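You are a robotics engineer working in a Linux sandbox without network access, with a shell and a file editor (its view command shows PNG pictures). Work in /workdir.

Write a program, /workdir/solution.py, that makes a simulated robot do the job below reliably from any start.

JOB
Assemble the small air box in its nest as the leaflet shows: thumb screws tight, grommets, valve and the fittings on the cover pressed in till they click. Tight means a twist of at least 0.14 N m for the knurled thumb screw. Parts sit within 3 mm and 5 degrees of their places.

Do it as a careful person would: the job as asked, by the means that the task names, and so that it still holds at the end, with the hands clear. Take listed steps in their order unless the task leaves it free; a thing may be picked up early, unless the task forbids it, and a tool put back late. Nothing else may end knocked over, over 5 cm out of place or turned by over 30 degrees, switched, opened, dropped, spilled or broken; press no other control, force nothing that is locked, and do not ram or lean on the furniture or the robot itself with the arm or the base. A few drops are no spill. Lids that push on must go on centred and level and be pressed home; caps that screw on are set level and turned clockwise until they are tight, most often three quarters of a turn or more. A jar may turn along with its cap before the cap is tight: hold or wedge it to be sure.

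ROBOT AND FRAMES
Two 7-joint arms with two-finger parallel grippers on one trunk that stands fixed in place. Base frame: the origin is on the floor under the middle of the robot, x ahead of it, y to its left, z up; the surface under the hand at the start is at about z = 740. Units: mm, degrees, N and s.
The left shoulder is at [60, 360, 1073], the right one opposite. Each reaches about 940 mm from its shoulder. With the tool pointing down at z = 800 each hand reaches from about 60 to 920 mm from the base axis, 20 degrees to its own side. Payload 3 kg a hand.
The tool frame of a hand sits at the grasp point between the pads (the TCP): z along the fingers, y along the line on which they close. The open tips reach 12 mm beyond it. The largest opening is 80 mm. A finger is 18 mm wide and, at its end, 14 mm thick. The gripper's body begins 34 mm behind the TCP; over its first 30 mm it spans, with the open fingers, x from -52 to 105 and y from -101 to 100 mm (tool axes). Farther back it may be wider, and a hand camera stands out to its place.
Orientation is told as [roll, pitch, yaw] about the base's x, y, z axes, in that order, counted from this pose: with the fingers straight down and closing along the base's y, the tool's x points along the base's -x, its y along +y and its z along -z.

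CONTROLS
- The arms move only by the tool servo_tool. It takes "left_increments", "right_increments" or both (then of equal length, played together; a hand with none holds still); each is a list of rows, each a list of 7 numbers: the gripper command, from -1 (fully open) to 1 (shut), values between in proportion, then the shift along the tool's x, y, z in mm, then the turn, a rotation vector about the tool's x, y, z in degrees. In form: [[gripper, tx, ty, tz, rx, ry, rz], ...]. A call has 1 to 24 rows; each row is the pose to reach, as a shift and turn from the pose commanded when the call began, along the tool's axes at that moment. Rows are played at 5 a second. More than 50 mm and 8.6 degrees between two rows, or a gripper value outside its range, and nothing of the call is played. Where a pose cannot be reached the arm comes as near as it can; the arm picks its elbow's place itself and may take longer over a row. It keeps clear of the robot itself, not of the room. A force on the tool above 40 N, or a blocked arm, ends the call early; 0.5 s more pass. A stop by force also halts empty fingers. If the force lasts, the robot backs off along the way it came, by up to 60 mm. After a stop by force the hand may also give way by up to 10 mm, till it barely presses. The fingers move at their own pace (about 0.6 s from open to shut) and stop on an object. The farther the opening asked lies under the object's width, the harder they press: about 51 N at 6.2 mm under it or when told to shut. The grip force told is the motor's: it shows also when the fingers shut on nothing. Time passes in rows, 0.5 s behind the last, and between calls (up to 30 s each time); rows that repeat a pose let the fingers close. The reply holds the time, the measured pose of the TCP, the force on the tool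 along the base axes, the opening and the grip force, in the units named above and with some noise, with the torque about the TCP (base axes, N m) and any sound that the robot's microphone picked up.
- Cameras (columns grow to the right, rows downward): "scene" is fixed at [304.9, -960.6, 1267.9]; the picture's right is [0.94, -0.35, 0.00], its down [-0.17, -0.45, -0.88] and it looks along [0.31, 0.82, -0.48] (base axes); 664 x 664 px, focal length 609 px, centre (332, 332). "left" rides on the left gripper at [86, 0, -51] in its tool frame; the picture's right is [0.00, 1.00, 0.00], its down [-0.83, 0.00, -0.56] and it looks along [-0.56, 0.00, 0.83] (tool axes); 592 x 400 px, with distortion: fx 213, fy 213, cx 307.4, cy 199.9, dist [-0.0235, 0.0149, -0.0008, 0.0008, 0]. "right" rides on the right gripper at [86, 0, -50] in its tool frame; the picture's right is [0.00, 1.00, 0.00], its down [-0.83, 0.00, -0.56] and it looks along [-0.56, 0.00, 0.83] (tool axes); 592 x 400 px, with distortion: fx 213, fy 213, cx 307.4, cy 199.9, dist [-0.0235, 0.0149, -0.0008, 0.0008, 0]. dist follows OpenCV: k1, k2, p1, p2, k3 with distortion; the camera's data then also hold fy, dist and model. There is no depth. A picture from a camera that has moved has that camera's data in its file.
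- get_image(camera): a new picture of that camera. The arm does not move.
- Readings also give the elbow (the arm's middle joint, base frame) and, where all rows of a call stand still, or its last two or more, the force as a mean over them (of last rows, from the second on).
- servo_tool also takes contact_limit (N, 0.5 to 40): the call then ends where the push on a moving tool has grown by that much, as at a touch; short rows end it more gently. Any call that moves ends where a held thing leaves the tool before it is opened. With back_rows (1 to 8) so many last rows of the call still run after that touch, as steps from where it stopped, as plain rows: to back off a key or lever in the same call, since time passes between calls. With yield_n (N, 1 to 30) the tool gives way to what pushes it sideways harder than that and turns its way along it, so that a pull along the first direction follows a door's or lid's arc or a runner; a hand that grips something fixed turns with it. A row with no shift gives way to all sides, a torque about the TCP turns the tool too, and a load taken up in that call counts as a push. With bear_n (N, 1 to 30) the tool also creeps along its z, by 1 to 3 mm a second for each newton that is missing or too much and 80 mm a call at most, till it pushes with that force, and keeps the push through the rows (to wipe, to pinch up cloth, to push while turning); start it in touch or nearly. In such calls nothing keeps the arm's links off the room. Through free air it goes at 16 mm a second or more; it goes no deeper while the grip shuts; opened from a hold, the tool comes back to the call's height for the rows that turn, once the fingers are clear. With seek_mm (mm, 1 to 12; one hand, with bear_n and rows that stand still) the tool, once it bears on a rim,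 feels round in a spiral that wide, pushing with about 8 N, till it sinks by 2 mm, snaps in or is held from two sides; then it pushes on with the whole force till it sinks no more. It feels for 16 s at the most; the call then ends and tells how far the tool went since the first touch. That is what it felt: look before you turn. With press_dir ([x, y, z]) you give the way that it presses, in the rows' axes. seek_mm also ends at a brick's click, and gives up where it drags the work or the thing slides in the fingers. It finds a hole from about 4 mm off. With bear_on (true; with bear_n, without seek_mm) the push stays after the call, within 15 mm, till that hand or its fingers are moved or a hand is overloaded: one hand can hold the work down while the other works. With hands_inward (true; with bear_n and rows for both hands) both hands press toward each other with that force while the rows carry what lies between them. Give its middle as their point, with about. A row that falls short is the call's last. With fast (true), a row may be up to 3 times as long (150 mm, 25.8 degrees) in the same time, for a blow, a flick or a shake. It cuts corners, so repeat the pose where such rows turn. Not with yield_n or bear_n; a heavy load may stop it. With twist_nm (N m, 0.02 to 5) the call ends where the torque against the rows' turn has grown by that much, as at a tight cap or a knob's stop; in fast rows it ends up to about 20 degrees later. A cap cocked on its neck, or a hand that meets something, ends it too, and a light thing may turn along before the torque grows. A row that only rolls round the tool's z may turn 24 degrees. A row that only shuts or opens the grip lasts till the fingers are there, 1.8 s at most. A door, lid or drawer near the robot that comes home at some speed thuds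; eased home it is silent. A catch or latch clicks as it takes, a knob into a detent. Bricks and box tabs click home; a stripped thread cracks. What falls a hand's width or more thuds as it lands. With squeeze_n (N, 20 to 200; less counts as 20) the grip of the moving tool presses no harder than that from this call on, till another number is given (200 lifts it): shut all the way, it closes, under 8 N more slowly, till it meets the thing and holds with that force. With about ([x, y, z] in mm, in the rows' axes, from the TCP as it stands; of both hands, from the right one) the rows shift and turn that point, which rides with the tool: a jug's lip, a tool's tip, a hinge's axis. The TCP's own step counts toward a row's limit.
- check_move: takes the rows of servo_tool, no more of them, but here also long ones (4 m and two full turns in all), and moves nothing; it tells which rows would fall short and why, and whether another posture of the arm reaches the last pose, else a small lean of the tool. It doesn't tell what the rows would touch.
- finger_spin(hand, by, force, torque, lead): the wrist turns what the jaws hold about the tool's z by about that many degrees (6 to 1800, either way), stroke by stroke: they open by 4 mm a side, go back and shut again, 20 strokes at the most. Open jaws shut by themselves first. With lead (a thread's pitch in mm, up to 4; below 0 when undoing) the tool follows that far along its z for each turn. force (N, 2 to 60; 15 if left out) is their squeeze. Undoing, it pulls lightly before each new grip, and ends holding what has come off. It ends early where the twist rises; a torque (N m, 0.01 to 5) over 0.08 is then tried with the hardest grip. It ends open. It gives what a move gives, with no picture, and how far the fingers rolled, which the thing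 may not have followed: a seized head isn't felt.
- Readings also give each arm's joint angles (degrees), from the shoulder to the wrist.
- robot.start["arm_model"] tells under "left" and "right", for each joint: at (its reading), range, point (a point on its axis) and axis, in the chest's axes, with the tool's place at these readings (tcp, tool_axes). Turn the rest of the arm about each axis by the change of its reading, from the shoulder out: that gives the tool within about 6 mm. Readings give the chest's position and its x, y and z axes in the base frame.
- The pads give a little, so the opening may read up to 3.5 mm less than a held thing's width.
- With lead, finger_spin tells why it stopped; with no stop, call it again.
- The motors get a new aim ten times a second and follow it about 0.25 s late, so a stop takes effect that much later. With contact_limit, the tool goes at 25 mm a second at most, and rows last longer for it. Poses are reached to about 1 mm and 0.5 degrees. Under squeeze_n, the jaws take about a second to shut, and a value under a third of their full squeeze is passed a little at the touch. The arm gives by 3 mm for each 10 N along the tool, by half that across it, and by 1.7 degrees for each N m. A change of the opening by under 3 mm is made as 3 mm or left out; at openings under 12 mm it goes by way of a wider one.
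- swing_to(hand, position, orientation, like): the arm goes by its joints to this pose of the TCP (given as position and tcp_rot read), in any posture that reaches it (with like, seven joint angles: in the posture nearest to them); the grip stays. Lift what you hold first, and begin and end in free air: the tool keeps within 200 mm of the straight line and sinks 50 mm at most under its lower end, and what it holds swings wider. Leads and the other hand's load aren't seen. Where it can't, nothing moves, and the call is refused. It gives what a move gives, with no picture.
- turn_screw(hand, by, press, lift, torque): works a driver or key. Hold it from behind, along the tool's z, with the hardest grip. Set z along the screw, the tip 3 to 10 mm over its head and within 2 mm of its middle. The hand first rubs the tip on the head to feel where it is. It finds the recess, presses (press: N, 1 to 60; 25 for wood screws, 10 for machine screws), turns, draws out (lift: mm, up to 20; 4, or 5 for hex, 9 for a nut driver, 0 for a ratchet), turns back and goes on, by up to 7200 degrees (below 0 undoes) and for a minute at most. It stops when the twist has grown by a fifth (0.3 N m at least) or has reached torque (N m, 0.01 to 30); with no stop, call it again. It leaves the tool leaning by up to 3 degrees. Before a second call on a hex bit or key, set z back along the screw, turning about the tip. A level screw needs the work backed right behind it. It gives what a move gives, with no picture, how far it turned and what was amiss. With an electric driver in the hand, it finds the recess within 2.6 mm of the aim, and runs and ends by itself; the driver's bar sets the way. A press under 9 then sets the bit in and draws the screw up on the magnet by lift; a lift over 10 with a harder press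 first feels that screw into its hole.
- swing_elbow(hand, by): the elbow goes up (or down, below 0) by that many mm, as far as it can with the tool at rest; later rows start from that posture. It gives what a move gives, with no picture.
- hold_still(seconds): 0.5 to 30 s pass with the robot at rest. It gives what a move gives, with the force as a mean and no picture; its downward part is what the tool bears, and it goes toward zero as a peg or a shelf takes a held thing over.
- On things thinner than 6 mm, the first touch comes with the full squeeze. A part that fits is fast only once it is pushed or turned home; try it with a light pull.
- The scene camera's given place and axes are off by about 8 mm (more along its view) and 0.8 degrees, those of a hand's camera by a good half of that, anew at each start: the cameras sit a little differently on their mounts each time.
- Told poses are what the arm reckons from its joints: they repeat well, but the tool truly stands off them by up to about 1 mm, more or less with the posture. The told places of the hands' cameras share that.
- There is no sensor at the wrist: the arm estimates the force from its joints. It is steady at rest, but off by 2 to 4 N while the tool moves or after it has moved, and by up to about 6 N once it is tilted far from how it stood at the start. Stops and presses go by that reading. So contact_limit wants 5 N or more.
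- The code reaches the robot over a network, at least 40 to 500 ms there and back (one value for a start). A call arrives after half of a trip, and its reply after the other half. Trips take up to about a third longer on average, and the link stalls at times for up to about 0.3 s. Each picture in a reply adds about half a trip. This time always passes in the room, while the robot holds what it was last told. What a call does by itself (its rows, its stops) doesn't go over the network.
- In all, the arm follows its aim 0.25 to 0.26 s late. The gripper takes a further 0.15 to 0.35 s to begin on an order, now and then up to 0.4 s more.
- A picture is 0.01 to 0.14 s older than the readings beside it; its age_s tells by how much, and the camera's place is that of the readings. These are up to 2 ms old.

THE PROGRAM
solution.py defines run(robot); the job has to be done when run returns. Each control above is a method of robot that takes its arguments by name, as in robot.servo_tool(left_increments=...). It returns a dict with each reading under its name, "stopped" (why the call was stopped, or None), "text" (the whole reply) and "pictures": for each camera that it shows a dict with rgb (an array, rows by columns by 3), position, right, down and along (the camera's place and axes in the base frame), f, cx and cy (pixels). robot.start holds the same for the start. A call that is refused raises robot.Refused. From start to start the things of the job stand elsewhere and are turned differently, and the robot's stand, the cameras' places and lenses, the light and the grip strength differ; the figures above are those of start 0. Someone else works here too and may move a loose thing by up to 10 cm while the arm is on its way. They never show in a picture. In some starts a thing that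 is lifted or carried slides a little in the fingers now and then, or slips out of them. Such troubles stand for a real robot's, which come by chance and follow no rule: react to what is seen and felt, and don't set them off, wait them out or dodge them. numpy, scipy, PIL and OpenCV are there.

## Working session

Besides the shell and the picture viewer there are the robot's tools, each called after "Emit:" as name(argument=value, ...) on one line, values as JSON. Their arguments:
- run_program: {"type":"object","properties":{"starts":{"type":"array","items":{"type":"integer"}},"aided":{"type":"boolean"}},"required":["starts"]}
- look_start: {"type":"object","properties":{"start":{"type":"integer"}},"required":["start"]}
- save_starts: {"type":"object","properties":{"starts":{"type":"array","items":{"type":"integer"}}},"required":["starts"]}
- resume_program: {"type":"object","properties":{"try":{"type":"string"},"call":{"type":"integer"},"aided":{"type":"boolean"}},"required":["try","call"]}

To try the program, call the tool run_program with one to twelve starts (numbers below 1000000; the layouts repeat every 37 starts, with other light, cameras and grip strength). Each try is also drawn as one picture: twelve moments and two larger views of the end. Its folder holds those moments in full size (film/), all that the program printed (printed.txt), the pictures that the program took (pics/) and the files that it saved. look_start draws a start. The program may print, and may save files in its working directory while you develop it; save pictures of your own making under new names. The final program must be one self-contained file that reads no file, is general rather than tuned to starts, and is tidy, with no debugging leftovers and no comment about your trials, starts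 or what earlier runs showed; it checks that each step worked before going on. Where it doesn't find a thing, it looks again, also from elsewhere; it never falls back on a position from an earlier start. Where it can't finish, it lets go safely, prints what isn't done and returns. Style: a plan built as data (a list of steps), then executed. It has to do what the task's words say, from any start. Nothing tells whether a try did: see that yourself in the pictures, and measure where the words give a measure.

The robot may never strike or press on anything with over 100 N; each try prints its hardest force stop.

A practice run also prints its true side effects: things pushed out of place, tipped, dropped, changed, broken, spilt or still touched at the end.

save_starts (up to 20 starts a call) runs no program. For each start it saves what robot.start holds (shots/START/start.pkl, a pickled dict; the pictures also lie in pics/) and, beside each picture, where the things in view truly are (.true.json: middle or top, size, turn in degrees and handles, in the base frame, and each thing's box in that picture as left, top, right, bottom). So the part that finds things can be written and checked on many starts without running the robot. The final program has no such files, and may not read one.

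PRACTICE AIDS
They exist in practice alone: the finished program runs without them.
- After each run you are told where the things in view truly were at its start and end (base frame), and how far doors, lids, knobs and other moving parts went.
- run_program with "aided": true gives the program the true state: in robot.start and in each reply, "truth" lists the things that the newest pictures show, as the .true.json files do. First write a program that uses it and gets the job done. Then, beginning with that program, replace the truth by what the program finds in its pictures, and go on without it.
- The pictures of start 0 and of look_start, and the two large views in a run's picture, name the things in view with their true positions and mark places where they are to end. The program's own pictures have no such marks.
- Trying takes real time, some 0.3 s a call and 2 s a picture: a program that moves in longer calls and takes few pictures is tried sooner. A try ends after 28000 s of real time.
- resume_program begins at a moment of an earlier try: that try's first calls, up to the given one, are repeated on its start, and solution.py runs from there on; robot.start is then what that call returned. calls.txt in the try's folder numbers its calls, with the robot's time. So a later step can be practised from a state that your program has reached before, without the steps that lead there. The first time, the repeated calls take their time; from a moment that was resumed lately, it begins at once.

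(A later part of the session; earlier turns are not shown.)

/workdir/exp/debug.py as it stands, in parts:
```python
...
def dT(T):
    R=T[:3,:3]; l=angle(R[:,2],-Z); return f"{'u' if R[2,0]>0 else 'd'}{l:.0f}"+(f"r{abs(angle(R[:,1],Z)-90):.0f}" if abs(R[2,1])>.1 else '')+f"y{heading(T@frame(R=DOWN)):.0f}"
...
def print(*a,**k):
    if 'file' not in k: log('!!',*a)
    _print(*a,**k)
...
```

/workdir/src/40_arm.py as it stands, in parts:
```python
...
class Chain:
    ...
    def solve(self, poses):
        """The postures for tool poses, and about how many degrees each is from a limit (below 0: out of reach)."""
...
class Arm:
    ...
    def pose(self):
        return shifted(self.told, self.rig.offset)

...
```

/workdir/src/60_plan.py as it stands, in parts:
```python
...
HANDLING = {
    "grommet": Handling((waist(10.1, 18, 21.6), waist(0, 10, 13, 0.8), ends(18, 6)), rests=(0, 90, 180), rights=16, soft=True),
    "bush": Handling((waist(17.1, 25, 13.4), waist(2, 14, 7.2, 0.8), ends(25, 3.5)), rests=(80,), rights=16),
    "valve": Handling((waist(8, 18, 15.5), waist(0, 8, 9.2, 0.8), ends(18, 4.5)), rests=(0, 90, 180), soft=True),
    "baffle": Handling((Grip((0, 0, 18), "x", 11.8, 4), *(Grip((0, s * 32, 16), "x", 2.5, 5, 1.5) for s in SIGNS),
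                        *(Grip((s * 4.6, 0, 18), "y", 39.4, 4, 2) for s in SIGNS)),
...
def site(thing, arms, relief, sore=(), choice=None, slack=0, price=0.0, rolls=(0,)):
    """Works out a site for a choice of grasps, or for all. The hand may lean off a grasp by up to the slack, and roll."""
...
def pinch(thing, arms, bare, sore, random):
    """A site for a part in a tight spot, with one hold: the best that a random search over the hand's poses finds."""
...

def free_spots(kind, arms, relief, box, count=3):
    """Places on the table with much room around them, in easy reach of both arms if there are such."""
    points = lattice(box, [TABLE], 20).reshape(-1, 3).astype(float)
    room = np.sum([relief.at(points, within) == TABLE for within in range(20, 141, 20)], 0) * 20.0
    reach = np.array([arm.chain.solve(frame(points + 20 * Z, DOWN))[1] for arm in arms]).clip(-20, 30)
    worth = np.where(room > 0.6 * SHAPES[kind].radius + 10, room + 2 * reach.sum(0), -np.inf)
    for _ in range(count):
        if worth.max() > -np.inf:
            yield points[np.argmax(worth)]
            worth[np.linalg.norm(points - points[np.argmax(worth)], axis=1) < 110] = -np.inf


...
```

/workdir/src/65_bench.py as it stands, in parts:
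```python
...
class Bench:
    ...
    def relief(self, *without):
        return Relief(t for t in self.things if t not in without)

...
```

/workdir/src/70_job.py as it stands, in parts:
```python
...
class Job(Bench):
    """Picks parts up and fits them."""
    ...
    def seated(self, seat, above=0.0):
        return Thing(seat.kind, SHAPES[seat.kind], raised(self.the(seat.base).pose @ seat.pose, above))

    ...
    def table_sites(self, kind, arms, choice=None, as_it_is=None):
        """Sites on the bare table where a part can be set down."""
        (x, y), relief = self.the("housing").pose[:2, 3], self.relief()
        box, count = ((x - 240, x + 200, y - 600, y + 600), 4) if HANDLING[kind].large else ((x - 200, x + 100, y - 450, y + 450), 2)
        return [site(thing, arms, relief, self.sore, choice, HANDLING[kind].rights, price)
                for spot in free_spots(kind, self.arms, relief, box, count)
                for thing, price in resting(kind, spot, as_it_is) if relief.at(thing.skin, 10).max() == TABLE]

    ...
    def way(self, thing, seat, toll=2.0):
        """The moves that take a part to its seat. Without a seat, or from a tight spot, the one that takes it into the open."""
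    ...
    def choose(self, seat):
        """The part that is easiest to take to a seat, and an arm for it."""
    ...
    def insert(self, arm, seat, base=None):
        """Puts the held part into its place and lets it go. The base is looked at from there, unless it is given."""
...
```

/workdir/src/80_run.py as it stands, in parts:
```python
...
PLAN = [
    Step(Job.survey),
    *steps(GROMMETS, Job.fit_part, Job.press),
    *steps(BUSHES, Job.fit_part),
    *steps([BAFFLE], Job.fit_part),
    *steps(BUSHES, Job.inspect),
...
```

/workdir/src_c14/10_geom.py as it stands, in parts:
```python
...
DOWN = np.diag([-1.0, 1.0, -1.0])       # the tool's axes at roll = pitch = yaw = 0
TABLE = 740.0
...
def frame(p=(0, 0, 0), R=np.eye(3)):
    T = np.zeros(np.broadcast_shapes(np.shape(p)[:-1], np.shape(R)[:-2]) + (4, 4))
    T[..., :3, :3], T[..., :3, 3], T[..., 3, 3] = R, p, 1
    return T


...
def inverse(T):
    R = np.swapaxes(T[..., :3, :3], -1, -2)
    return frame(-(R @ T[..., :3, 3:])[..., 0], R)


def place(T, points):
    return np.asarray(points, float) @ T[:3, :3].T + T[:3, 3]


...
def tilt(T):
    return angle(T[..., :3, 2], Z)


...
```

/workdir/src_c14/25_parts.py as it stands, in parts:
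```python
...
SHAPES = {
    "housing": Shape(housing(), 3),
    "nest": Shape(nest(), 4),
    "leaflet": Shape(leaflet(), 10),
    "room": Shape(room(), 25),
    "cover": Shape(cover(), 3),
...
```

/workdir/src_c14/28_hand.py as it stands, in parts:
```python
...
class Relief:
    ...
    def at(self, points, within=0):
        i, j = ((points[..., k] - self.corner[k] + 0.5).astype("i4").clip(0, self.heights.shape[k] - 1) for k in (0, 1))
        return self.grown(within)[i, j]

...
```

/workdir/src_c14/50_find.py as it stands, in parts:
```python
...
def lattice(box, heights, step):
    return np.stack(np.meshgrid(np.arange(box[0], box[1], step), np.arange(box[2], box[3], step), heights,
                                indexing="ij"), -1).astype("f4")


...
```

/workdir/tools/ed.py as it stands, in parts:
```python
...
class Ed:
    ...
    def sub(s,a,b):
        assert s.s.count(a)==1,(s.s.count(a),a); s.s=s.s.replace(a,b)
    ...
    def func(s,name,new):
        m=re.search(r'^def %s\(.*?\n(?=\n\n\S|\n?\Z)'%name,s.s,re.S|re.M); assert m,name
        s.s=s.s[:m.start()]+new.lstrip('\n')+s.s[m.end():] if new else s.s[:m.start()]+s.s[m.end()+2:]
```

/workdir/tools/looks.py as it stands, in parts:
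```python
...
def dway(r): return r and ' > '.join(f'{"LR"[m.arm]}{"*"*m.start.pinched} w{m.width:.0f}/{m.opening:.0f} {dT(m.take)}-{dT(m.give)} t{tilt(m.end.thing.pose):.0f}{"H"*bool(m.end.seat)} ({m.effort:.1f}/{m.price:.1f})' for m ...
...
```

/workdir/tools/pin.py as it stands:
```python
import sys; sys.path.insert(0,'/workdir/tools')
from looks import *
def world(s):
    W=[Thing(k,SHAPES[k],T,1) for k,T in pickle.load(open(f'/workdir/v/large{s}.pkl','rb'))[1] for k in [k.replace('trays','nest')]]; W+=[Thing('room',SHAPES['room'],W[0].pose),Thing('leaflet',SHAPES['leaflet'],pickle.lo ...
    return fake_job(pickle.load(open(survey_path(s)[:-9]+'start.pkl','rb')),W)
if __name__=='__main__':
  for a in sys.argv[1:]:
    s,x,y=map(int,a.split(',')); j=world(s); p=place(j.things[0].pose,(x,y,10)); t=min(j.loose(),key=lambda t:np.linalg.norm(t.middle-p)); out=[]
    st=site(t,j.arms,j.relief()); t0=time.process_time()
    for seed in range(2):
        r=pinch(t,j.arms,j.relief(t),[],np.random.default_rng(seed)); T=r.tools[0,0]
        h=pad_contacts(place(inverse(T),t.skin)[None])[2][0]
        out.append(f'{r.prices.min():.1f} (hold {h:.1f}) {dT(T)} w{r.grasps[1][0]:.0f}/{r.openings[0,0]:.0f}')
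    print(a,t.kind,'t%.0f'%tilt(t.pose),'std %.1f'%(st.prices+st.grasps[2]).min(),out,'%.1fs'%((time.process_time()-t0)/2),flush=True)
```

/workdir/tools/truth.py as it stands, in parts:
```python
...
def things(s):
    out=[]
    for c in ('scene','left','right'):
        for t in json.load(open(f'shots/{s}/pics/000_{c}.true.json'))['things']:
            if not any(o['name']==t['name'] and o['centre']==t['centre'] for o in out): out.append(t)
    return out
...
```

```bash
cd /workdir && export OMP_NUM_THREADS=1 OPENBLAS_NUM_THREADS=1; cat tools/case.py | head -30; cat > /tmp/t2.py <<'E'
import sys; sys.path.insert(0,'/workdir/tools')
from pin import *
np.set_printoptions(precision=0,suppress=True)
j=world(6); H=j.things[0].pose; print(H[:3,3])
for t in j.things[2:]:
    print(t.kind,place(inverse(H),t.middle),t.middle,'t%.0f'%tilt(t.pose),'axis',(inverse(H)@t.pose)[:3,2]*10,'%.2f'%t.score, (inverse(H)@t.pose)[:3,3] if t.kind=='leaflet' else '')
E
python3 /tmp/t2.py; python3 tools/pin.py 6,243,266 6,263,245
```

```text
import sys; sys.path.insert(0,'/workdir/tools')
from dev import *
ims=[]
for a in sys.argv[1:]:
    s,x,y=map(int,a.split(',')); V,M,W=survey(s); H=W[0].pose; F=[Thing(k,SHAPES[k],T,sc) for k,T,sc in pickle.load(open(f'v/small{s}.pkl','rb'))]
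    p=place(H,(x,y,10)); t=min(F,key=lambda t:np.linalg.norm(t.middle-p)); print(s,t.kind,t.middle.round(),'axis',t.pose[:3,2],'H',H[:2,3].round())
    v=nearest_views(t,V,1,W)[0]; im=overlay(v,[t],W,size=300,pad=3.5,gain=1.3); cv2.putText(im,a,(2,12),0,0.45,(0,255,255),1); ims.append(im)
mont(ims,5,'v/b.png',1)
[559.  51. 740.]
grid [-369.  186.    4.] [746. 420. 744.] t0 axis [-0. -0. 10.] 1.00 
filter [-259. -132.   18.] [427. 310. 758.] t0 axis [-0. -0. 10.] 1.00 
cover [320. -48.  30.] [ 511. -269.  770.] t0 axis [-0. -0. 10.] 1.00 
room [  0. 351. 250.] [910.  51. 990.] t0 axis [ 0. -0. 10.] 0.00 
leaflet [ -0. 337. 131.] [896.  51. 871.] t0 axis [-0.  0. 10.] 0.00 [  0. 238.   0.]
cap [440. 131.  21.] [ 690. -389.  761.] t18 axis [ 3. -0.  9.] 0.60 
valve [-155.    3.    9.] [563. 206. 749.] t0 axis [-0. -0. 10.] 0.69 
bung [263. 245.   9.] [ 804. -212.  749.] t98 axis [-9.  5. -1.] 0.52 
bush [-209.   62.   12.] [622. 260. 753.] t0 axis [-0. -0. 10.] 0.66 
bush [ 72. 143.  15.] [702. -21. 755.] t0 axis [-0. -0. 10.] 0.46 
bush [152. 133.  15.] [ 691. -101.  755.] t0 axis [-0. -0. 10.] 0.41 
elbow [247. 185.  21.] [ 744. -196.  761.] t0 axis [-0. -0. 10.] 0.56 
straightener [350. 172.  28.] [ 730. -299.  768.] t1 axis [-0. -0. 10.] 0.70 
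grommet [-23. 142.  20.] [701.  74. 760.] t0 axis [ 0. -0. 10.] 0.76 
grommet [-183.  208.    9.] [768. 234. 749.] t0 axis [-0. -0. 10.] 0.71 
grommet [-272.  191.    9.] [750. 323. 749.] t180 axis [ -0.   0. -10.] 0.59 
screw [-71. 189.  25.] [748. 122. 765.] t0 axis [-0. -0. 10.] 0.60 
screw [ 18. 112.  25.] [671.  33. 765.] t1 axis [-0.  0. 10.] 0.51 
screw [-253.  296.   11.] [856. 304. 751.] t90 axis [-10.  -0.  -0.] 0.44 
screw [243. 266.   8.] [ 825. -192.  748.] t75 axis [8. 6. 3.] 0.44 
baffle [342. 295.  11.] [ 854. -291.  751.] t0 axis [-0. -0. 10.] 0.48 
sensor [  30. -120.   10.] [439.  21. 750.] t90 axis [ 3. 10.  0.] 0.44 
6,243,266 screw t75 std inf ['2.9 (hold 0.9) d29y64 w31/44', '2.9 (hold 1.9) d20y40 w12/25'] 1.7s
6,263,245 bung t98 std 4.2 ['0.8 (hold 0.0) d8y23 w22/36', '0.8 (hold 0.0) d6y23 w22/35'] 1.3s
```

```bash
cd /workdir && export OMP_NUM_THREADS=1 OPENBLAS_NUM_THREADS=1; cat > /tmp/t2.py <<'E'
import sys; sys.path.insert(0,'/workdir/tools')
from pin import *
np.set_printoptions(precision=0,suppress=True)
j=world(6); H=j.things[0].pose
for step in PLAN[1:-1]:
    seat=step.seat
    if step.action is not Job.fit_part: continue
    t,arm=j.choose(seat)
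    if seat.kind in('screw','bung'):
        st=site(t,j.arms,j.relief()); 
        tight=pinch(t,j.arms,j.relief(t),[],j.random)
        S=j.table_sites(t.kind,j.arms,tight.grasps,t.pose[:3,:3])
        print(seat.kind,place(inverse(H),t.middle),'std',(st.prices+st.grasps[2]).min(),'pinch',tight.prices.ravel(),dT(tight.tools[0,0]),len(S),min([s.prices.min() for s in S],default=None),dway(j.way(t,seat)))
    t.pose=j.seated(seat).pose; j.fitted[seat]=t
E
python3 /tmp/t2.py
```

```text
screw [-71. 189.  25.] std 0.11000000000003073 pinch [ 1. inf] d0y-33 30 2.3333684296376633 L w21/35 d0y45-u0y-60 t0H (0.1/0.1)
screw [ 18. 112.  25.] std 0.12916997891305965 pinch [1. 1.] d4y-178 30 2.335431806012098 L w21/35 d8y-165-d7y-120 t0H (0.1/0.1)
screw [-253.  296.   11.] std 1.211542699724519 pinch [ 1. inf] d17y-60 96 0.004414519010218005 L w21/35 d17r15y-90-u82y-165 t0H (1.4/3.4)
screw [243. 266.   8.] std inf pinch [inf  3.] d30y60 96 0.8259187736066054 None
bung [263. 245.   9.] std 2.3952958871126473 pinch [inf  1.] d6y22 100 0.031178507790220397 None
```

```bash
cd /workdir && export OMP_NUM_THREADS=1 OPENBLAS_NUM_THREADS=1; python3 - <<'E'
import sys; sys.path.insert(0,'tools')
from ed import Ed
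with Ed('src/60_plan.py') as e:
    e.func('free_spots','''
def free_spots(kind, arms, relief, box, rounds):
    """Places on the table with much room around them: in easy reach of both arms if there is such a place, and of each."""
    points = lattice(box, [TABLE], 20).reshape(-1, 3).astype(float)
    room = np.sum([relief.at(points, within) == TABLE for within in range(20, 141, 20)], 0) * 20.0
    reach = np.array([arm.chain.solve(frame(points + 20 * Z, DOWN))[1] for arm in arms]).clip(-20, 30)
    room[room < 0.6 * SHAPES[kind].radius + 10] = -np.inf
    for weights in ((3, 3), (4, 0.5), (0.5, 4)) * rounds:
        if room.max() > 0:
            spot = points[np.argmax(room + weights @ reach)]
            room[np.linalg.norm(points - spot, axis=1) < 90] = -np.inf
            yield spot
''')
with Ed('src/70_job.py') as e:
    e.sub('''box, count = ((x - 240, x + 200, y - 600, y + 600), 4) if HANDLING[kind].large else ((x - 200, x + 100, y - 450, y + 450), 2)''',
          '''box, rounds = ((x - 240, x + 200, y - 600, y + 600), 2) if HANDLING[kind].large else ((x - 200, x + 100, y - 450, y + 450), 1)''')
    e.sub('relief, box, count)','relief, box, rounds)')
E
./mk.sh && python3 /tmp/t2.py
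```

```text
screw [-71. 189.  25.] std 0.11000000000003073 pinch [ 1. inf] d0y-33 45 2.3333684296376633 L w21/35 d0y45-u0y-60 t0H (0.1/0.1)
screw [ 18. 112.  25.] std 0.12916997891305965 pinch [1. 1.] d4y-178 45 2.335431806012098 L w21/35 d8y-165-d7y-120 t0H (0.1/0.1)
screw [-253.  296.   11.] std 1.211542699724519 pinch [ 1. inf] d17y-60 144 0.004414519010218005 L w21/35 d17r15y-90-u82y-165 t0H (1.4/3.4)
screw [243. 266.   8.] std inf pinch [inf  3.] d30y60 144 0.8259187736066054 R* w31/46 d30y59-d33y85 t75 (2.7/3.6)
bung [263. 245.   9.] std 2.3952958871126473 pinch [inf  1.] d6y22 150 0.031178507790220397 R w16/30 d7y59-d7y180 t98 (2.4/2.9) > L w16/30 u53y-180-d45y-75 t0H (2.2/2.8)
```

```bash
cd /workdir && rm -f runs/stop; free -m | head -2; df -h /workdir | tail -1; tail -2 solution.py
```

```text
               total        used        free      shared  buff/cache   available
Mem:            3984         362        3556          13         307        3622
/dev/vda        252G  4.2G   77G   6% /
STOP=99
RESUME=None
```

Emit:
run_program(starts=[158,159,160,161,162,163,164,165,166,167], aided=true)

```text
start 158: the program ran to its end; ended at 2450 s after 1380 calls; force stops 2, the hardest at 40 N; side effects: none; picture: runs/054_start158/film.png
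truly, at the start (base frame, mm): water baffle middle [697.0, -182.0, 753.0], turned 0.0 degrees; support grid middle [791.0, 372.0, 744.0], turned 100.0 degrees; small filter element middle [513.0, 423.0, 758.0], turned 92.0 degrees; small air box cover middle [512.0, -326.0, 769.0], turned -170.0 degrees; brass bush middle [543.0, -112.0, 752.0], turned -99.0 degrees; brass bush middle [780.0, -158.0, 752.0], turned 107.0 degrees; brass bush middle [580.0, -107.0, 752.0], turned 59.0 degrees; flow straightener middle [830.0, -277.0, 753.0], turned 128.0 degrees; mounting grommet middle [588.0, 244.0, 749.0], turned -10.0 degrees; mounting grommet middle [818.0, 331.0, 749.0], turned -57.0 degrees; mounting grommet middle [750.0, 240.0, 749.0], turned -144.0 degrees; knurled thumb screw middle [663.0, 234.0, 748.0], turned -84.0 degrees; knurled thumb screw middle [698.0, 122.0, 765.0], turned -166.0 degrees; knurled thumb screw middle [803.0, -224.0, 748.0], turned 15.0 degrees; knurled thumb screw middle [512.0, 225.0, 751.0], turned -103.0 degrees; drain valve middle [657.0, 313.0, 749.0], turned -12.0 degrees
truly, at the end (base frame, mm): small air box cover middle [528.0, 58.0, 844.0], turned -110.0 degrees; brass bush middle [648.0, -470.0, 752.0], turned -9.0 degrees; brass bush middle [538.0, 234.0, 746.0], turned -52.0 degrees; brass bush middle [519.0, -64.0, 783.0], turned 69.0 degrees; flow straightener middle [830.0, -277.0, 753.0], turned 128.0 degrees; mounting grommet middle [455.0, -41.0, 778.0], turned 21.0 degrees; mounting grommet middle [519.0, -65.0, 778.0], turned 64.0 degrees; mounting grommet middle [562.0, 214.0, 749.0], turned -117.0 degrees; knurled thumb screw middle [663.0, 234.0, 748.0], turned -84.0 degrees; knurled thumb screw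 middle [576.0, -35.0, 834.0], turned 155.0 degrees; knurled thumb screw middle [803.0, -224.0, 748.0], turned 15.0 degrees; knurled thumb screw middle [509.0, 226.0, 751.0], turned 167.0 degrees; blanking bung middle [728.0, -105.0, 750.0], turned 8.0 degrees; air temperature sensor middle [515.0, -160.0, 749.0], turned 14.0 degrees; outlet dust cap middle [772.0, -371.0, 761.0], turned -168.0 degrees
fit part (grid): the grid does not lie true
press (grommet): the bush has left its place
press (grommet): the grommet does not sit as deep as it should
fit part (grommet): the grommet has slipped from the hand
fit part (grommet): the hand met something on its way to the grommet
fit part (grommet): the hand met something on its way to the grommet
fit part (grommet): the hand met something on its way to the grommet
fit part (grommet): the hand met something on its way to the grommet
fit part (grommet): the hand met something on its way to the grommet
fit part (grommet): the grommet had to be drawn into the open first
fit part (grommet): the left arm stopped: stopped in row 20 (left hand): the force on the tool passed its limit at 40 N (the readings are from after the stop); the commanded pose is now the measured one
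fit part (grommet): the hand met something on its way to the grommet
fit part (grommet): the hand met something on its way to the grommet
FAILED at 1 t=2091 cpu=493 mem=332

start 159: the program ran to its end; ended at 2993 s after 1760 calls; force stops 1, the hardest at 40 N; side effects: none; picture: runs/054_start159/film.png
truly, at the start (base frame, mm): water baffle middle [747.0, -232.0, 753.0], turned 0.0 degrees; support grid middle [824.0, 353.0, 744.0], turned -25.0 degrees; small filter element middle [553.0, 304.0, 758.0], turned -84.0 degrees; small air box cover middle [440.0, -302.0, 769.0], turned -111.0 degrees; brass bush middle [650.0, 247.0, 752.0], turned -123.0 degrees; brass bush middle [621.0, -382.0, 752.0], turned 121.0 degrees; brass bush middle [624.0, -301.0, 752.0], turned 105.0 degrees; flow straightener middle [772.0, -445.0, 753.0], turned 134.0 degrees; mounting grommet middle [691.0, 228.0, 749.0], turned 55.0 degrees; mounting grommet middle [752.0, 355.0, 749.0], turned 87.0 degrees; mounting grommet middle [830.0, 328.0, 750.0], turned 32.0 degrees; knurled thumb screw middle [750.0, -24.0, 765.0], turned -142.0 degrees; knurled thumb screw middle [717.0, 124.0, 748.0], turned -81.0 degrees; knurled thumb screw middle [797.0, -122.0, 763.0], turned 21.0 degrees; knurled thumb screw middle [701.0, -242.0, 751.0], turned 54.0 degrees; drain valve middle [789.0, 212.0, 749.0], turned 160.0 degrees
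truly, at the end (base frame, mm): small air box cover middle [611.0, 0.0, 832.0], turned -90.0 degrees; brass bush middle [641.0, -115.0, 771.0], turned 125.0 degrees; flow straightener middle [772.0, -445.0, 753.0], turned 134.0 degrees; mounting grommet middle [581.0, -110.0, 778.0], turned 152.0 degrees; mounting grommet middle [645.0, -120.0, 766.0], turned 2.0 degrees; knurled thumb screw middle [687.0, -70.0, 822.0], turned -36.0 degrees; knurled thumb screw middle [533.0, 70.0, 822.0], turned 15.0 degrees; knurled thumb screw middle [533.0, -70.0, 824.0], turned 33.0 degrees; blanking bung middle [877.0, -404.0, 750.0], turned -163.0 degrees; air temperature sensor middle [912.0, -390.0, 749.0], turned 98.0 degrees; breather elbow middle [690.0, -364.0, 748.0], turned 125.0 degrees; outlet dust cap middle [696.0, -186.0, 754.0], turned -81.0 degrees
press (grommet): the bush has left its place
press (grommet): the grommet does not sit as deep as it should
fit part (grommet): no grommet is to be seen
FAILED at 3 t=2905 cpu=382 mem=332

start 160: the program ran to its end; ended at 4725 s after 2355 calls; force stops 5, the hardest at 42 N; side effects: none; picture: runs/054_start160/film.png
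truly, at the start (base frame, mm): water baffle middle [658.0, -430.0, 751.0], turned 113.0 degrees; support grid middle [770.0, 460.0, 744.0], turned 173.0 degrees; small filter element middle [510.0, 433.0, 758.0], turned 119.0 degrees; small air box cover middle [474.0, -189.0, 769.0], turned 92.0 degrees; brass bush middle [670.0, 201.0, 752.0], turned -94.0 degrees; brass bush middle [672.0, 21.0, 755.0], turned -2.0 degrees; brass bush middle [773.0, -56.0, 752.0], turned 48.0 degrees; flow straightener middle [820.0, -175.0, 753.0], turned 21.0 degrees; mounting grommet middle [475.0, 270.0, 749.0], turned -52.0 degrees; mounting grommet middle [680.0, 362.0, 749.0], turned -70.0 degrees; mounting grommet middle [729.0, -238.0, 762.0], turned -76.0 degrees; knurled thumb screw middle [745.0, 260.0, 748.0], turned 21.0 degrees; knurled thumb screw middle [747.0, 307.0, 748.0], turned -140.0 degrees; knurled thumb screw middle [805.0, -240.0, 748.0], turned -22.0 degrees; knurled thumb screw middle [744.0, -159.0, 764.0], turned -163.0 degrees; drain valve middle [669.0, 286.0, 749.0], turned -118.0 degrees
truly, at the end (base frame, mm): small air box cover middle [561.0, 100.0, 832.0], turned -90.0 degrees; brass bush middle [527.0, 217.0, 772.0], turned -168.0 degrees; brass bush middle [568.0, -20.0, 754.0], turned 17.0 degrees; brass bush middle [594.0, -18.0, 771.0], turned 67.0 degrees; flow straightener middle [820.0, -175.0, 753.0], turned 21.0 degrees; mounting grommet middle [526.0, -19.0, 767.0], turned -81.0 degrees; mounting grommet middle [527.0, 217.0, 767.0], turned -132.0 degrees; mounting grommet middle [594.0, -19.0, 766.0], turned -138.0 degrees; knurled thumb screw middle [483.0, 30.0, 819.0], turned 40.0 degrees; knurled thumb screw middle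 [483.0, 170.0, 819.0], turned -108.0 degrees; knurled thumb screw middle [637.0, 169.0, 819.0], turned -59.0 degrees; knurled thumb screw middle [637.0, 29.0, 819.0], turned 164.0 degrees; air temperature sensor middle [736.0, -98.0, 755.0], turned -90.0 degrees; breather elbow middle [619.0, -90.0, 755.0], turned -28.0 degrees; outlet dust cap middle [708.0, -299.0, 767.0], turned -4.0 degrees
fit part (cover): the cover does not go in
press (grommet): the bush has left its place
start screw (screw): a screw does not stand in its hole
fit part (screw): the screw is not where it was set down
fit part (elbow): the elbow has slipped from the hand
fit part (elbow): the elbow has slipped from the hand
fit part (elbow): the elbow does not come to lie as needed
FAILED at 40 t=4725 cpu=467 mem=340

start 161: the program ran to its end; ended at 4513 s after 2484 calls; force stops 1, the hardest at 40 N; side effects: none; picture: runs/054_start161/film.png
truly, at the start (base frame, mm): water baffle middle [673.0, -127.0, 751.0], turned -178.0 degrees; support grid middle [709.0, 444.0, 744.0], turned -160.0 degrees; small filter element middle [438.0, 466.0, 758.0], turned -87.0 degrees; small air box cover middle [503.0, -226.0, 769.0], turned 113.0 degrees; brass bush middle [519.0, 264.0, 752.0], turned -124.0 degrees; brass bush middle [864.0, -177.0, 752.0], turned 144.0 degrees; brass bush middle [398.0, -2.0, 752.0], turned -139.0 degrees; flow straightener middle [833.0, -274.0, 753.0], turned -15.0 degrees; mounting grommet middle [608.0, 262.0, 749.0], turned -48.0 degrees; mounting grommet middle [476.0, 318.0, 749.0], turned -179.0 degrees; mounting grommet middle [702.0, 124.0, 760.0], turned -90.0 degrees; knurled thumb screw middle [756.0, 257.0, 748.0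], turned -132.0 degrees; knurled thumb screw middle [748.0, 124.0, 765.0], turned -90.0 degrees; knurled thumb screw middle [748.0, 76.0, 765.0], turned -90.0 degrees; knurled thumb screw middle [748.0, 28.0, 765.0], turned -90.0 degrees; drain valve middle [681.0, 254.0, 749.0], turned -13.0 degrees
truly, at the end (base frame, mm): small air box cover middle [559.0, 100.0, 832.0], turned -90.0 degrees; brass bush middle [593.0, -18.0, 771.0], turned -34.0 degrees; brass bush middle [526.0, 218.0, 771.0], turned -123.0 degrees; brass bush middle [526.0, -18.0, 771.0], turned 133.0 degrees; flow straightener middle [833.0, -274.0, 753.0], turned -15.0 degrees; mounting grommet middle [526.0, 218.0, 766.0], turned -137.0 degrees; mounting grommet middle [594.0, -18.0, 766.0], turned 91.0 degrees; mounting grommet middle [526.0, -18.0, 766.0], turned -147.0 degrees; knurled thumb screw middle [756.0, 257.0, 748.0], turned -132.0 degrees; knurled thumb screw middle [637.0, 30.0, 824.0], turned -136.0 degrees; knurled thumb screw middle [483.0, 30.0, 824.0], turned 118.0 degrees; blanking bung middle [760.0, -54.0, 750.0], turned 114.0 degrees; air temperature sensor middle [804.0, -141.0, 749.0], turned -149.0 degrees; breather elbow middle [703.0, -386.0, 748.0], turned 169.0 degrees; outlet dust cap middle [746.0, -233.0, 767.0], turned -41.0 degrees
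fit part (bush): the bush has slipped from the hand
fit part (valve): the valve has slipped from the hand
fit part (valve): the valve does not go in
press (grommet): the bush has left its place
press (grommet): the grommet does not sit as deep as it should
fit part (grommet): the grommet has slipped from the hand
press (grommet): the bush has left its place
press (grommet): the grommet does not sit as deep as it should
fit part (grommet): the hand met something on its way to the grommet
fit part (grommet): the hand met something on its way to the grommet
press (grommet): the grommet does not sit as deep as it should
fit part (grommet): the grommet has slipped from the hand
fit part (bush): the bush is not where it was set down
fit part (bush): the bush is not where it was set down
fit part (bush): the hand met something on its way to the bush
fit part (bush): the hand met something on its way to the bush
fit part (bush): the hand met something on its way to the bush
fit part (bush): the hand met something on its way to the bush
fit part (bush): the bush is not where it was set down
FAILED at 30 t=4309 cpu=734 mem=327

start 162: the program ran to its end; ended at 4515 s after 2502 calls; force stops 4, the hardest at 47 N; side effects: none; picture: runs/054_start162/film.png
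truly, at the start (base frame, mm): water baffle middle [697.0, -282.0, 753.0], turned 0.0 degrees; support grid middle [753.0, 300.0, 744.0], turned -148.0 degrees; small filter element middle [448.0, 249.0, 758.0], turned 4.0 degrees; small air box cover middle [503.0, -379.0, 769.0], turned 91.0 degrees; brass bush middle [610.0, 130.0, 752.0], turned 54.0 degrees; brass bush middle [702.0, -122.0, 755.0], turned -90.0 degrees; brass bush middle [672.0, -172.0, 755.0], turned -29.0 degrees; flow straightener middle [729.0, -392.0, 766.0], turned 101.0 degrees; mounting grommet middle [800.0, 219.0, 749.0], turned -168.0 degrees; mounting grommet middle [688.0, 173.0, 749.0], turned 42.0 degrees; mounting grommet middle [549.0, 114.0, 749.0], turned 54.0 degrees; knurled thumb screw middle [673.0, -10.0, 765.0], turned -37.0 degrees; knurled thumb screw middle [819.0, 180.0, 748.0], turned 2.0 degrees; knurled thumb screw middle [559.0, -235.0, 751.0], turned 171.0 degrees; knurled thumb screw middle [748.0, -122.0, 765.0], turned -90.0 degrees; drain valve middle [693.0, 117.0, 749.0], turned 52.0 degrees
truly, at the end (base frame, mm): small air box cover middle [560.0, -51.0, 832.0], turned -90.0 degrees; brass bush middle [551.0, 65.0, 754.0], turned -5.0 degrees; brass bush middle [526.0, -169.0, 771.0], turned 79.0 degrees; brass bush middle [591.0, -165.0, 771.0], turned 4.0 degrees; flow straightener middle [729.0, -392.0, 766.0], turned 101.0 degrees; mounting grommet middle [595.0, -170.0, 766.0], turned 1.0 degrees; mounting grommet middle [526.0, -168.0, 766.0], turned 14.0 degrees; mounting grommet middle [526.0, 68.0, 766.0], turned -95.0 degrees; knurled thumb screw middle [483.0, 20.0, 822.0], turned 101.0 degrees; knurled thumb screw middle [569.0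, 158.0, 751.0], turned -144.0 degrees; knurled thumb screw middle [483.0, -120.0, 824.0], turned -125.0 degrees; knurled thumb screw middle [637.0, -121.0, 822.0], turned 89.0 degrees; blanking bung middle [633.0, -208.0, 750.0], turned -124.0 degrees; air temperature sensor middle [818.0, -368.0, 749.0], turned -134.0 degrees; breather elbow middle [745.0, -296.0, 759.0], turned -90.0 degrees; outlet dust cap middle [733.0, -493.0, 754.0], turned -173.0 degrees
fit part (grommet): the grommet is not where it was set down
fit part (grommet): the grommet is not where it was
fit part (grommet): the grommet does not go in
fit part (screw): the screw has slipped from the hand
press (grommet): the bush has left its place
fit part (bush): the jaws did not close on the bush as planned
fit part (bush): the left arm stopped: stopped in row 11 (left hand): the force on the tool passed its limit at 40 N (the readings are from after the stop); the commanded pose is now the measured one
fit part (bush): the bush had to be drawn into the open first
fit part (bush): the bush had to be drawn into the open first
fit part (bush): the bush had to be drawn into the open first
fit part (bush): the bush had to be drawn into the open first
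fit part (bush): the bush had to be drawn into the open first
fit part (bush): the bush had to be drawn into the open first
fit part (bush): the left arm stopped: stopped in row 11 (left hand): the force on the tool passed its limit at 47 N (the readings are from after the stop); the commanded pose is now the measured one
press (grommet): the grommet does not sit as deep as it should
FAILED at 2 t=4496 cpu=647 mem=331

start 163: the program ran to its end; ended at 4528 s after 2160 calls; force stops 0; side effects: none; picture: runs/054_start163/film.png
truly, at the start (base frame, mm): water baffle middle [697.0, -182.0, 753.0], turned 0.0 degrees; support grid middle [748.0, 387.0, 744.0], turned -76.0 degrees; small filter element middle [374.0, 254.0, 758.0], turned 77.0 degrees; small air box cover middle [447.0, -257.0, 769.0], turned 22.0 degrees; brass bush middle [780.0, -249.0, 752.0], turned -45.0 degrees; brass bush middle [590.0, 267.0, 752.0], turned 6.0 degrees; brass bush middle [695.0, -405.0, 752.0], turned 130.0 degrees; flow straightener middle [648.0, -149.0, 753.0], turned -104.0 degrees; mounting grommet middle [760.0, 322.0, 758.0], turned -25.0 degrees; mounting grommet middle [738.0, 223.0, 749.0], turned -58.0 degrees; mounting grommet middle [715.0, 301.0, 758.0], turned -87.0 degrees; knurled thumb screw middle [736.0, -118.0, 764.0], turned -48.0 degrees; knurled thumb screw middle [621.0, 365.0, 748.0], turned -51.0 degrees; knurled thumb screw middle [858.0, -287.0, 748.0], turned 9.0 degrees; knurled thumb screw middle [748.0, -22.0, 765.0], turned -90.0 degrees; drain valve middle [797.0, 352.0, 748.0], turned -172.0 degrees
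truly, at the end (base frame, mm): water baffle middle [566.0, 61.0, 778.0], turned 11.0 degrees; support grid middle [748.0, 386.0, 744.0], turned -76.0 degrees; small filter element middle [374.0, 254.0, 758.0], turned 77.0 degrees; small air box cover middle [447.0, -257.0, 769.0], turned 22.0 degrees; brass bush middle [526.0, -68.0, 771.0], turned 105.0 degrees; brass bush middle [594.0, -68.0, 771.0], turned -111.0 degrees; brass bush middle [526.0, 168.0, 771.0], turned 45.0 degrees; flow straightener middle [648.0, -149.0, 753.0], turned -104.0 degrees; mounting grommet middle [526.0, -68.0, 766.0], turned 158.0 degrees; mounting grommet middle [594.0, -68.0, 766.0], turned -114.0 degrees; mounting grommet middle [525.0, 168.0, 766.0], turned -157.0 degrees; knurled thumb screw middle [736.0, -118.0, 764.0], turned -48.0 degrees; knurled thumb screw middle [858.0, -287.0, 748.0], turned 9.0 degrees; knurled thumb screw middle [748.0, -22.0, 765.0], turned -90.0 degrees; blanking bung middle [647.0, -344.0, 750.0], turned -61.0 degrees; air temperature sensor middle [736.0, -149.0, 755.0], turned -85.0 degrees
fit part (baffle): the baffle has slipped from the hand
fit part (baffle): the jaws did not close on the baffle as planned
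fit part (baffle): the jaws did not close on the baffle as planned
fit part (baffle): the jaws did not close on the baffle as planned
fit part (baffle): the baffle had to be drawn into the open first
fit part (baffle): the baffle is not where it was
fit part (baffle): the jaws did not close on the baffle as planned
fit part (baffle): the baffle had to be drawn into the open first
FAILED at 10 t=4527 cpu=675 mem=326

start 164: the program ran to its end; ended at 4534 s after 2169 calls; force stops 1, the hardest at 40 N; side effects: none; picture: runs/054_start164/film.png
truly, at the start (base frame, mm): water baffle middle [925.0, -171.0, 751.0], turned 44.0 degrees; support grid middle [804.0, 464.0, 744.0], turned 2.0 degrees; small filter element middle [605.0, 412.0, 758.0], turned -85.0 degrees; small air box cover middle [526.0, -154.0, 769.0], turned 178.0 degrees; brass bush middle [752.0, 76.0, 755.0], turned -90.0 degrees; brass bush middle [752.0, 28.0, 755.0], turned -90.0 degrees; brass bush middle [677.0, -288.0, 752.0], turned -52.0 degrees; flow straightener middle [854.0, -265.0, 753.0], turned -95.0 degrees; mounting grommet middle [498.0, 341.0, 749.0], turned 59.0 degrees; mounting grommet middle [780.0, 397.0, 749.0], turned -103.0 degrees; mounting grommet middle [707.0, 329.0, 749.0], turned -27.0 degrees; knurled thumb screw middle [793.0, 288.0, 748.0], turned -23.0 degrees; knurled thumb screw middle [717.0, 196.0, 748.0], turned 118.0 degrees; knurled thumb screw middle [735.0, -58.0, 751.0], turned 83.0 degrees; knurled thumb screw middle [789.0, -61.0, 757.0], turned 135.0 degrees; drain valve middle [698.0, 445.0, 748.0], turned 98.0 degrees
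truly, at the end (base frame, mm): small filter element middle [610.0, 99.0, 802.0], turned 90.0 degrees; small air box cover middle [610.0, 99.0, 832.0], turned -90.0 degrees; brass bush middle [575.0, 218.0, 771.0], turned 144.0 degrees; brass bush middle [645.0, -18.0, 772.0], turned 14.0 degrees; brass bush middle [576.0, -19.0, 771.0], turned -10.0 degrees; flow straightener middle [854.0, -265.0, 753.0], turned -95.0 degrees; mounting grommet middle [577.0, -19.0, 766.0], turned -24.0 degrees; mounting grommet middle [645.0, -18.0, 767.0], turned 7.0 degrees; mounting grommet middle [575.0, 217.0, 766.0], turned 24.0 degrees; knurled thumb screw middle [533.0, 29.0, 822.0], turned -146.0 degrees; knurled thumb screw middle [717.0, 196.0, 748.0], turned 118.0 degrees; knurled thumb screw middle [533.0, 169.0, 822.0], turned -133.0 degrees; knurled thumb screw middle [687.0, 30.0, 822.0], turned 135.0 degrees; blanking bung middle [696.0, 277.0, 750.0], turned 124.0 degrees; air temperature sensor middle [786.0, -99.0, 755.0], turned -82.0 degrees; breather elbow middle [795.0, -146.0, 759.0], turned -90.0 degrees
fit part (baffle): the baffle has slipped from the hand
fit part (baffle): the baffle does not go in
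start screw (screw): a screw does not stand in its hole
fit part (screw): the hand met something on its way to the screw
fit part (screw): the hand met something on its way to the screw
press (grommet): the bush has left its place
press (grommet): the grommet does not sit as deep as it should
press (grommet): the grommet does not sit as deep as it should
fit part (bush): the bush does not go in
FAILED at 2 t=4534 cpu=514 mem=329

start 165: the program ran to its end; ended at 4617 s after 2558 calls; force stops 9, the hardest at 49 N; side effects: ab grommet on the floor; picture: runs/054_start165/film.png
truly, at the start (base frame, mm): water baffle middle [697.0, -132.0, 753.0], turned 0.0 degrees; support grid middle [775.0, 429.0, 744.0], turned 3.0 degrees; small filter element middle [441.0, 437.0, 758.0], turned 126.0 degrees; small air box cover middle [439.0, -253.0, 769.0], turned -166.0 degrees; brass bush middle [547.0, 276.0, 752.0], turned -63.0 degrees; brass bush middle [867.0, -189.0, 752.0], turned 30.0 degrees; brass bush middle [496.0, -83.0, 752.0], turned 158.0 degrees; flow straightener middle [786.0, -343.0, 753.0], turned 6.0 degrees; mounting grommet middle [672.0, 423.0, 749.0], turned -46.0 degrees; mounting grommet middle [494.0, 273.0, 749.0], turned -73.0 degrees; mounting grommet middle [823.0, -147.0, 749.0], turned -60.0 degrees; knurled thumb screw middle [657.0, 269.0, 748.0], turned 128.0 degrees; knurled thumb screw middle [748.0, 124.0, 765.0], turned -90.0 degrees; knurled thumb screw middle [748.0, 76.0, 765.0], turned -90.0 degrees; knurled thumb screw middle [658.0, 328.0, 748.0], turned 92.0 degrees; drain valve middle [720.0, 356.0, 749.0], turned 14.0 degrees
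truly, at the end (base frame, mm): small filter element middle [309.0, 244.0, 794.0], turned -172.0 degrees; small air box cover middle [310.0, 244.0, 824.0], turned 8.0 degrees; brass bush middle [436.0, 103.0, 746.0], turned -142.0 degrees; brass bush middle [422.0, 295.0, 762.0], turned 136.0 degrees; flow straightener middle [786.0, -343.0, 753.0], turned 6.0 degrees; mounting grommet middle [524.0, -18.0, 762.0], turned 142.0 degrees; mounting grommet middle [422.0, 295.0, 758.0], turned 179.0 degrees; knurled thumb screw middle [229.0, 310.0, 811.0], turned -61.0 degrees; knurled thumb screw middle [368.0, 330.0, 811.0], turned 39.0 degrees; knurled thumb screw middle [252.0, 158.0, 811.0], turned 64.0 degrees; knurled thumb screw middle [390.0, 178.0, 811.0], turned -155.0 degrees; blanking bung middle [259.0, 265.0, 829.0], turned -133.0 degrees; air temperature sensor middle [736.0, -98.0, 755.0], turned -90.0 degrees; breather elbow middle [263.0, 218.0, 836.0], turned -138.0 degrees; outlet dust cap middle [725.0, -250.0, 767.0], turned -92.0 degrees; small air box housing middle [310.0, 244.0, 767.0], turned 8.0 degrees
fit part (grommet): the jaws did not close on the grommet as planned
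fit part (grid): the grid does not lie true
fit part (grid): the grid does not lie true
fit part (elbow): the elbow has slipped from the hand
fit part (elbow): the elbow has slipped from the hand
press (grommet): row 1 steps farther than a row can; nothing moved
press (grommet): the bush has left its place
press (grommet): the grommet does not sit as deep as it should
press (grommet): the grommet does not sit as deep as it should
fit part (grommet): the grommet has slipped from the hand
fit part (grommet): the hand met something on its way to the grommet
fit part (grommet): the grommet is not where it was
press (grommet): the grommet does not sit as deep as it should
press (grommet): the grommet does not sit as deep as it should
fit part (grommet): the left arm stopped: stopped in row 13 (left hand): the force on the tool passed its limit at 40 N (the readings are from after the stop); the commanded pose is now the measured one
FAILED at 3 t=4531 cpu=515 mem=326

start 166: the program ran to its end; ended at 4084 s after 2263 calls; force stops 4, the hardest at 50 N; side effects: none; picture: runs/054_start166/film.png
truly, at the start (base frame, mm): water baffle middle [815.0, -347.0, 751.0], turned 172.0 degrees; support grid middle [697.0, 240.0, 744.0], turned -89.0 degrees; small filter element middle [469.0, 290.0, 758.0], turned 143.0 degrees; small air box cover middle [435.0, -341.0, 769.0], turned -87.0 degrees; brass bush middle [741.0, 102.0, 752.0], turned 67.0 degrees; brass bush middle [886.0, -322.0, 752.0], turned 67.0 degrees; brass bush middle [583.0, -225.0, 752.0], turned 8.0 degrees; flow straightener middle [731.0, -214.0, 766.0], turned 101.0 degrees; mounting grommet middle [675.0, 227.0, 750.0], turned 24.0 degrees; mounting grommet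 middle [709.0, 343.0, 750.0], turned 32.0 degrees; mounting grommet middle [704.0, 159.0, 758.0], turned -39.0 degrees; knurled thumb screw middle [612.0, 106.0, 748.0], turned -97.0 degrees; knurled thumb screw middle [805.0, 271.0, 751.0], turned 115.0 degrees; knurled thumb screw middle [651.0, -211.0, 751.0], turned 122.0 degrees; knurled thumb screw middle [748.0, -122.0, 765.0], turned -90.0 degrees; drain valve middle [619.0, 257.0, 749.0], turned -3.0 degrees
truly, at the end (base frame, mm): small air box cover middle [560.0, -51.0, 832.0], turned -90.0 degrees; brass bush middle [594.0, -169.0, 771.0], turned -56.0 degrees; brass bush middle [526.0, -169.0, 771.0], turned -150.0 degrees; mounting grommet middle [594.0, -169.0, 766.0], turned -80.0 degrees; mounting grommet middle [526.0, -169.0, 766.0], turned -68.0 degrees; knurled thumb screw middle [637.0, 19.0, 819.0], turned -127.0 degrees; knurled thumb screw middle [483.0, -120.0, 819.0], turned 45.0 degrees; knurled thumb screw middle [637.0, -121.0, 819.0], turned 105.0 degrees; blanking bung middle [589.0, -3.0, 838.0], turned -119.0 degrees; air temperature sensor middle [816.0, -488.0, 749.0], turned -5.0 degrees; outlet dust cap middle [728.0, -391.0, 767.0], turned -94.0 degrees
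inspect (bush): the bush has left its place
fit part (sensor): no sensor is to be seen
FAILED at 42 t=4084 cpu=470 mem=332

start 167: the program ran to its end; ended at 4271 s after 2297 calls; force stops 8, the hardest at 52 N; side effects: none; picture: runs/054_start167/film.png
truly, at the start (base frame, mm): water baffle middle [697.0, -282.0, 753.0], turned 0.0 degrees; support grid middle [655.0, 291.0, 744.0], turned -13.0 degrees; small filter element middle [448.0, 226.0, 758.0], turned -76.0 degrees; small air box cover middle [466.0, -354.0, 769.0], turned -115.0 degrees; brass bush middle [605.0, 126.0, 752.0], turned 163.0 degrees; brass bush middle [809.0, -282.0, 752.0], turned -31.0 degrees; brass bush middle [634.0, -293.0, 752.0], turned 102.0 degrees; flow straightener middle [623.0, -481.0, 753.0], turned -170.0 degrees; mounting grommet middle [718.0, 253.0, 750.0], turned 65.0 degrees; mounting grommet middle [655.0, 219.0, 749.0], turned 26.0 degrees; mounting grommet middle [752.0, 180.0, 749.0], turned 143.0 degrees; knurled thumb screw middle [755.0, 108.0, 748.0], turned 12.0 degrees; knurled thumb screw middle [748.0, -26.0, 765.0], turned -90.0 degrees; knurled thumb screw middle [698.0, -24.0, 765.0], turned -144.0 degrees; knurled thumb screw middle [745.0, -168.0, 765.0], turned -157.0 degrees; drain valve middle [692.0, 204.0, 749.0], turned -8.0 degrees
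truly, at the end (base frame, mm): small air box cover middle [561.0, -50.0, 832.0], turned -90.0 degrees; brass bush middle [526.0, 68.0, 771.0], turned 20.0 degrees; brass bush middle [406.0, -231.0, 746.0], turned -154.0 degrees; brass bush middle [526.0, -169.0, 771.0], turned 100.0 degrees; flow straightener middle [623.0, -481.0, 753.0], turned -170.0 degrees; mounting grommet middle [526.0, -168.0, 766.0], turned 8.0 degrees; mounting grommet middle [526.0, 68.0, 766.0], turned 21.0 degrees; mounting grommet middle [540.0, -321.0, 750.0], turned -1.0 degrees; knurled thumb screw middle [637.0, 20.0, 822.0], turned 102.0 degrees; knurled thumb screw middle [637.0, -120.0, 819.0], turned -174.0 degrees; knurled thumb screw middle [483.0, -120.0, 819.0], turned -39.0 degrees; blanking bung middle [644.0, 144.0, 750.0], turned 44.0 degrees; air temperature sensor middle [917.0, -279.0, 749.0], turned -130.0 degrees; breather elbow middle [712.0, -523.0, 748.0], turned 175.0 degrees; outlet dust cap middle [816.0, -441.0, 754.0], turned 92.0 degrees
fit part (grommet): the grommet is not where it was
fit part (grommet): the jaws did not close on the grommet as planned
fit part (grid): the grid does not lie true
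fit part (grid): the grid does not lie true
fit part (cover): the cover has slipped from the hand
fit part (cover): the cover has slipped from the hand
fit part (screw): the screw is not where it was set down
press (grommet): the bush has left its place
press (grommet): the grommet has left its place
fit part (grommet): the jaws did not close on the grommet as planned
fit part (grommet): the hand met something on its way to the grommet
fit part (grommet): the hand met something on its way to the grommet
fit part (grommet): the hand met something on its way to the grommet
fit part (grommet): the hand met something on its way to the grommet
fit part (grommet): the hand met something on its way to the grommet
press (grommet): the grommet does not sit as deep as it should
fit part (grommet): the grommet has slipped from the hand
fit part (grommet): the grommet has slipped from the hand
fit part (grommet): the jaws did not close on the grommet as planned
fit part (grommet): the jaws did not close on the grommet as planned
FAILED at 5 t=4271 cpu=617 mem=326
```

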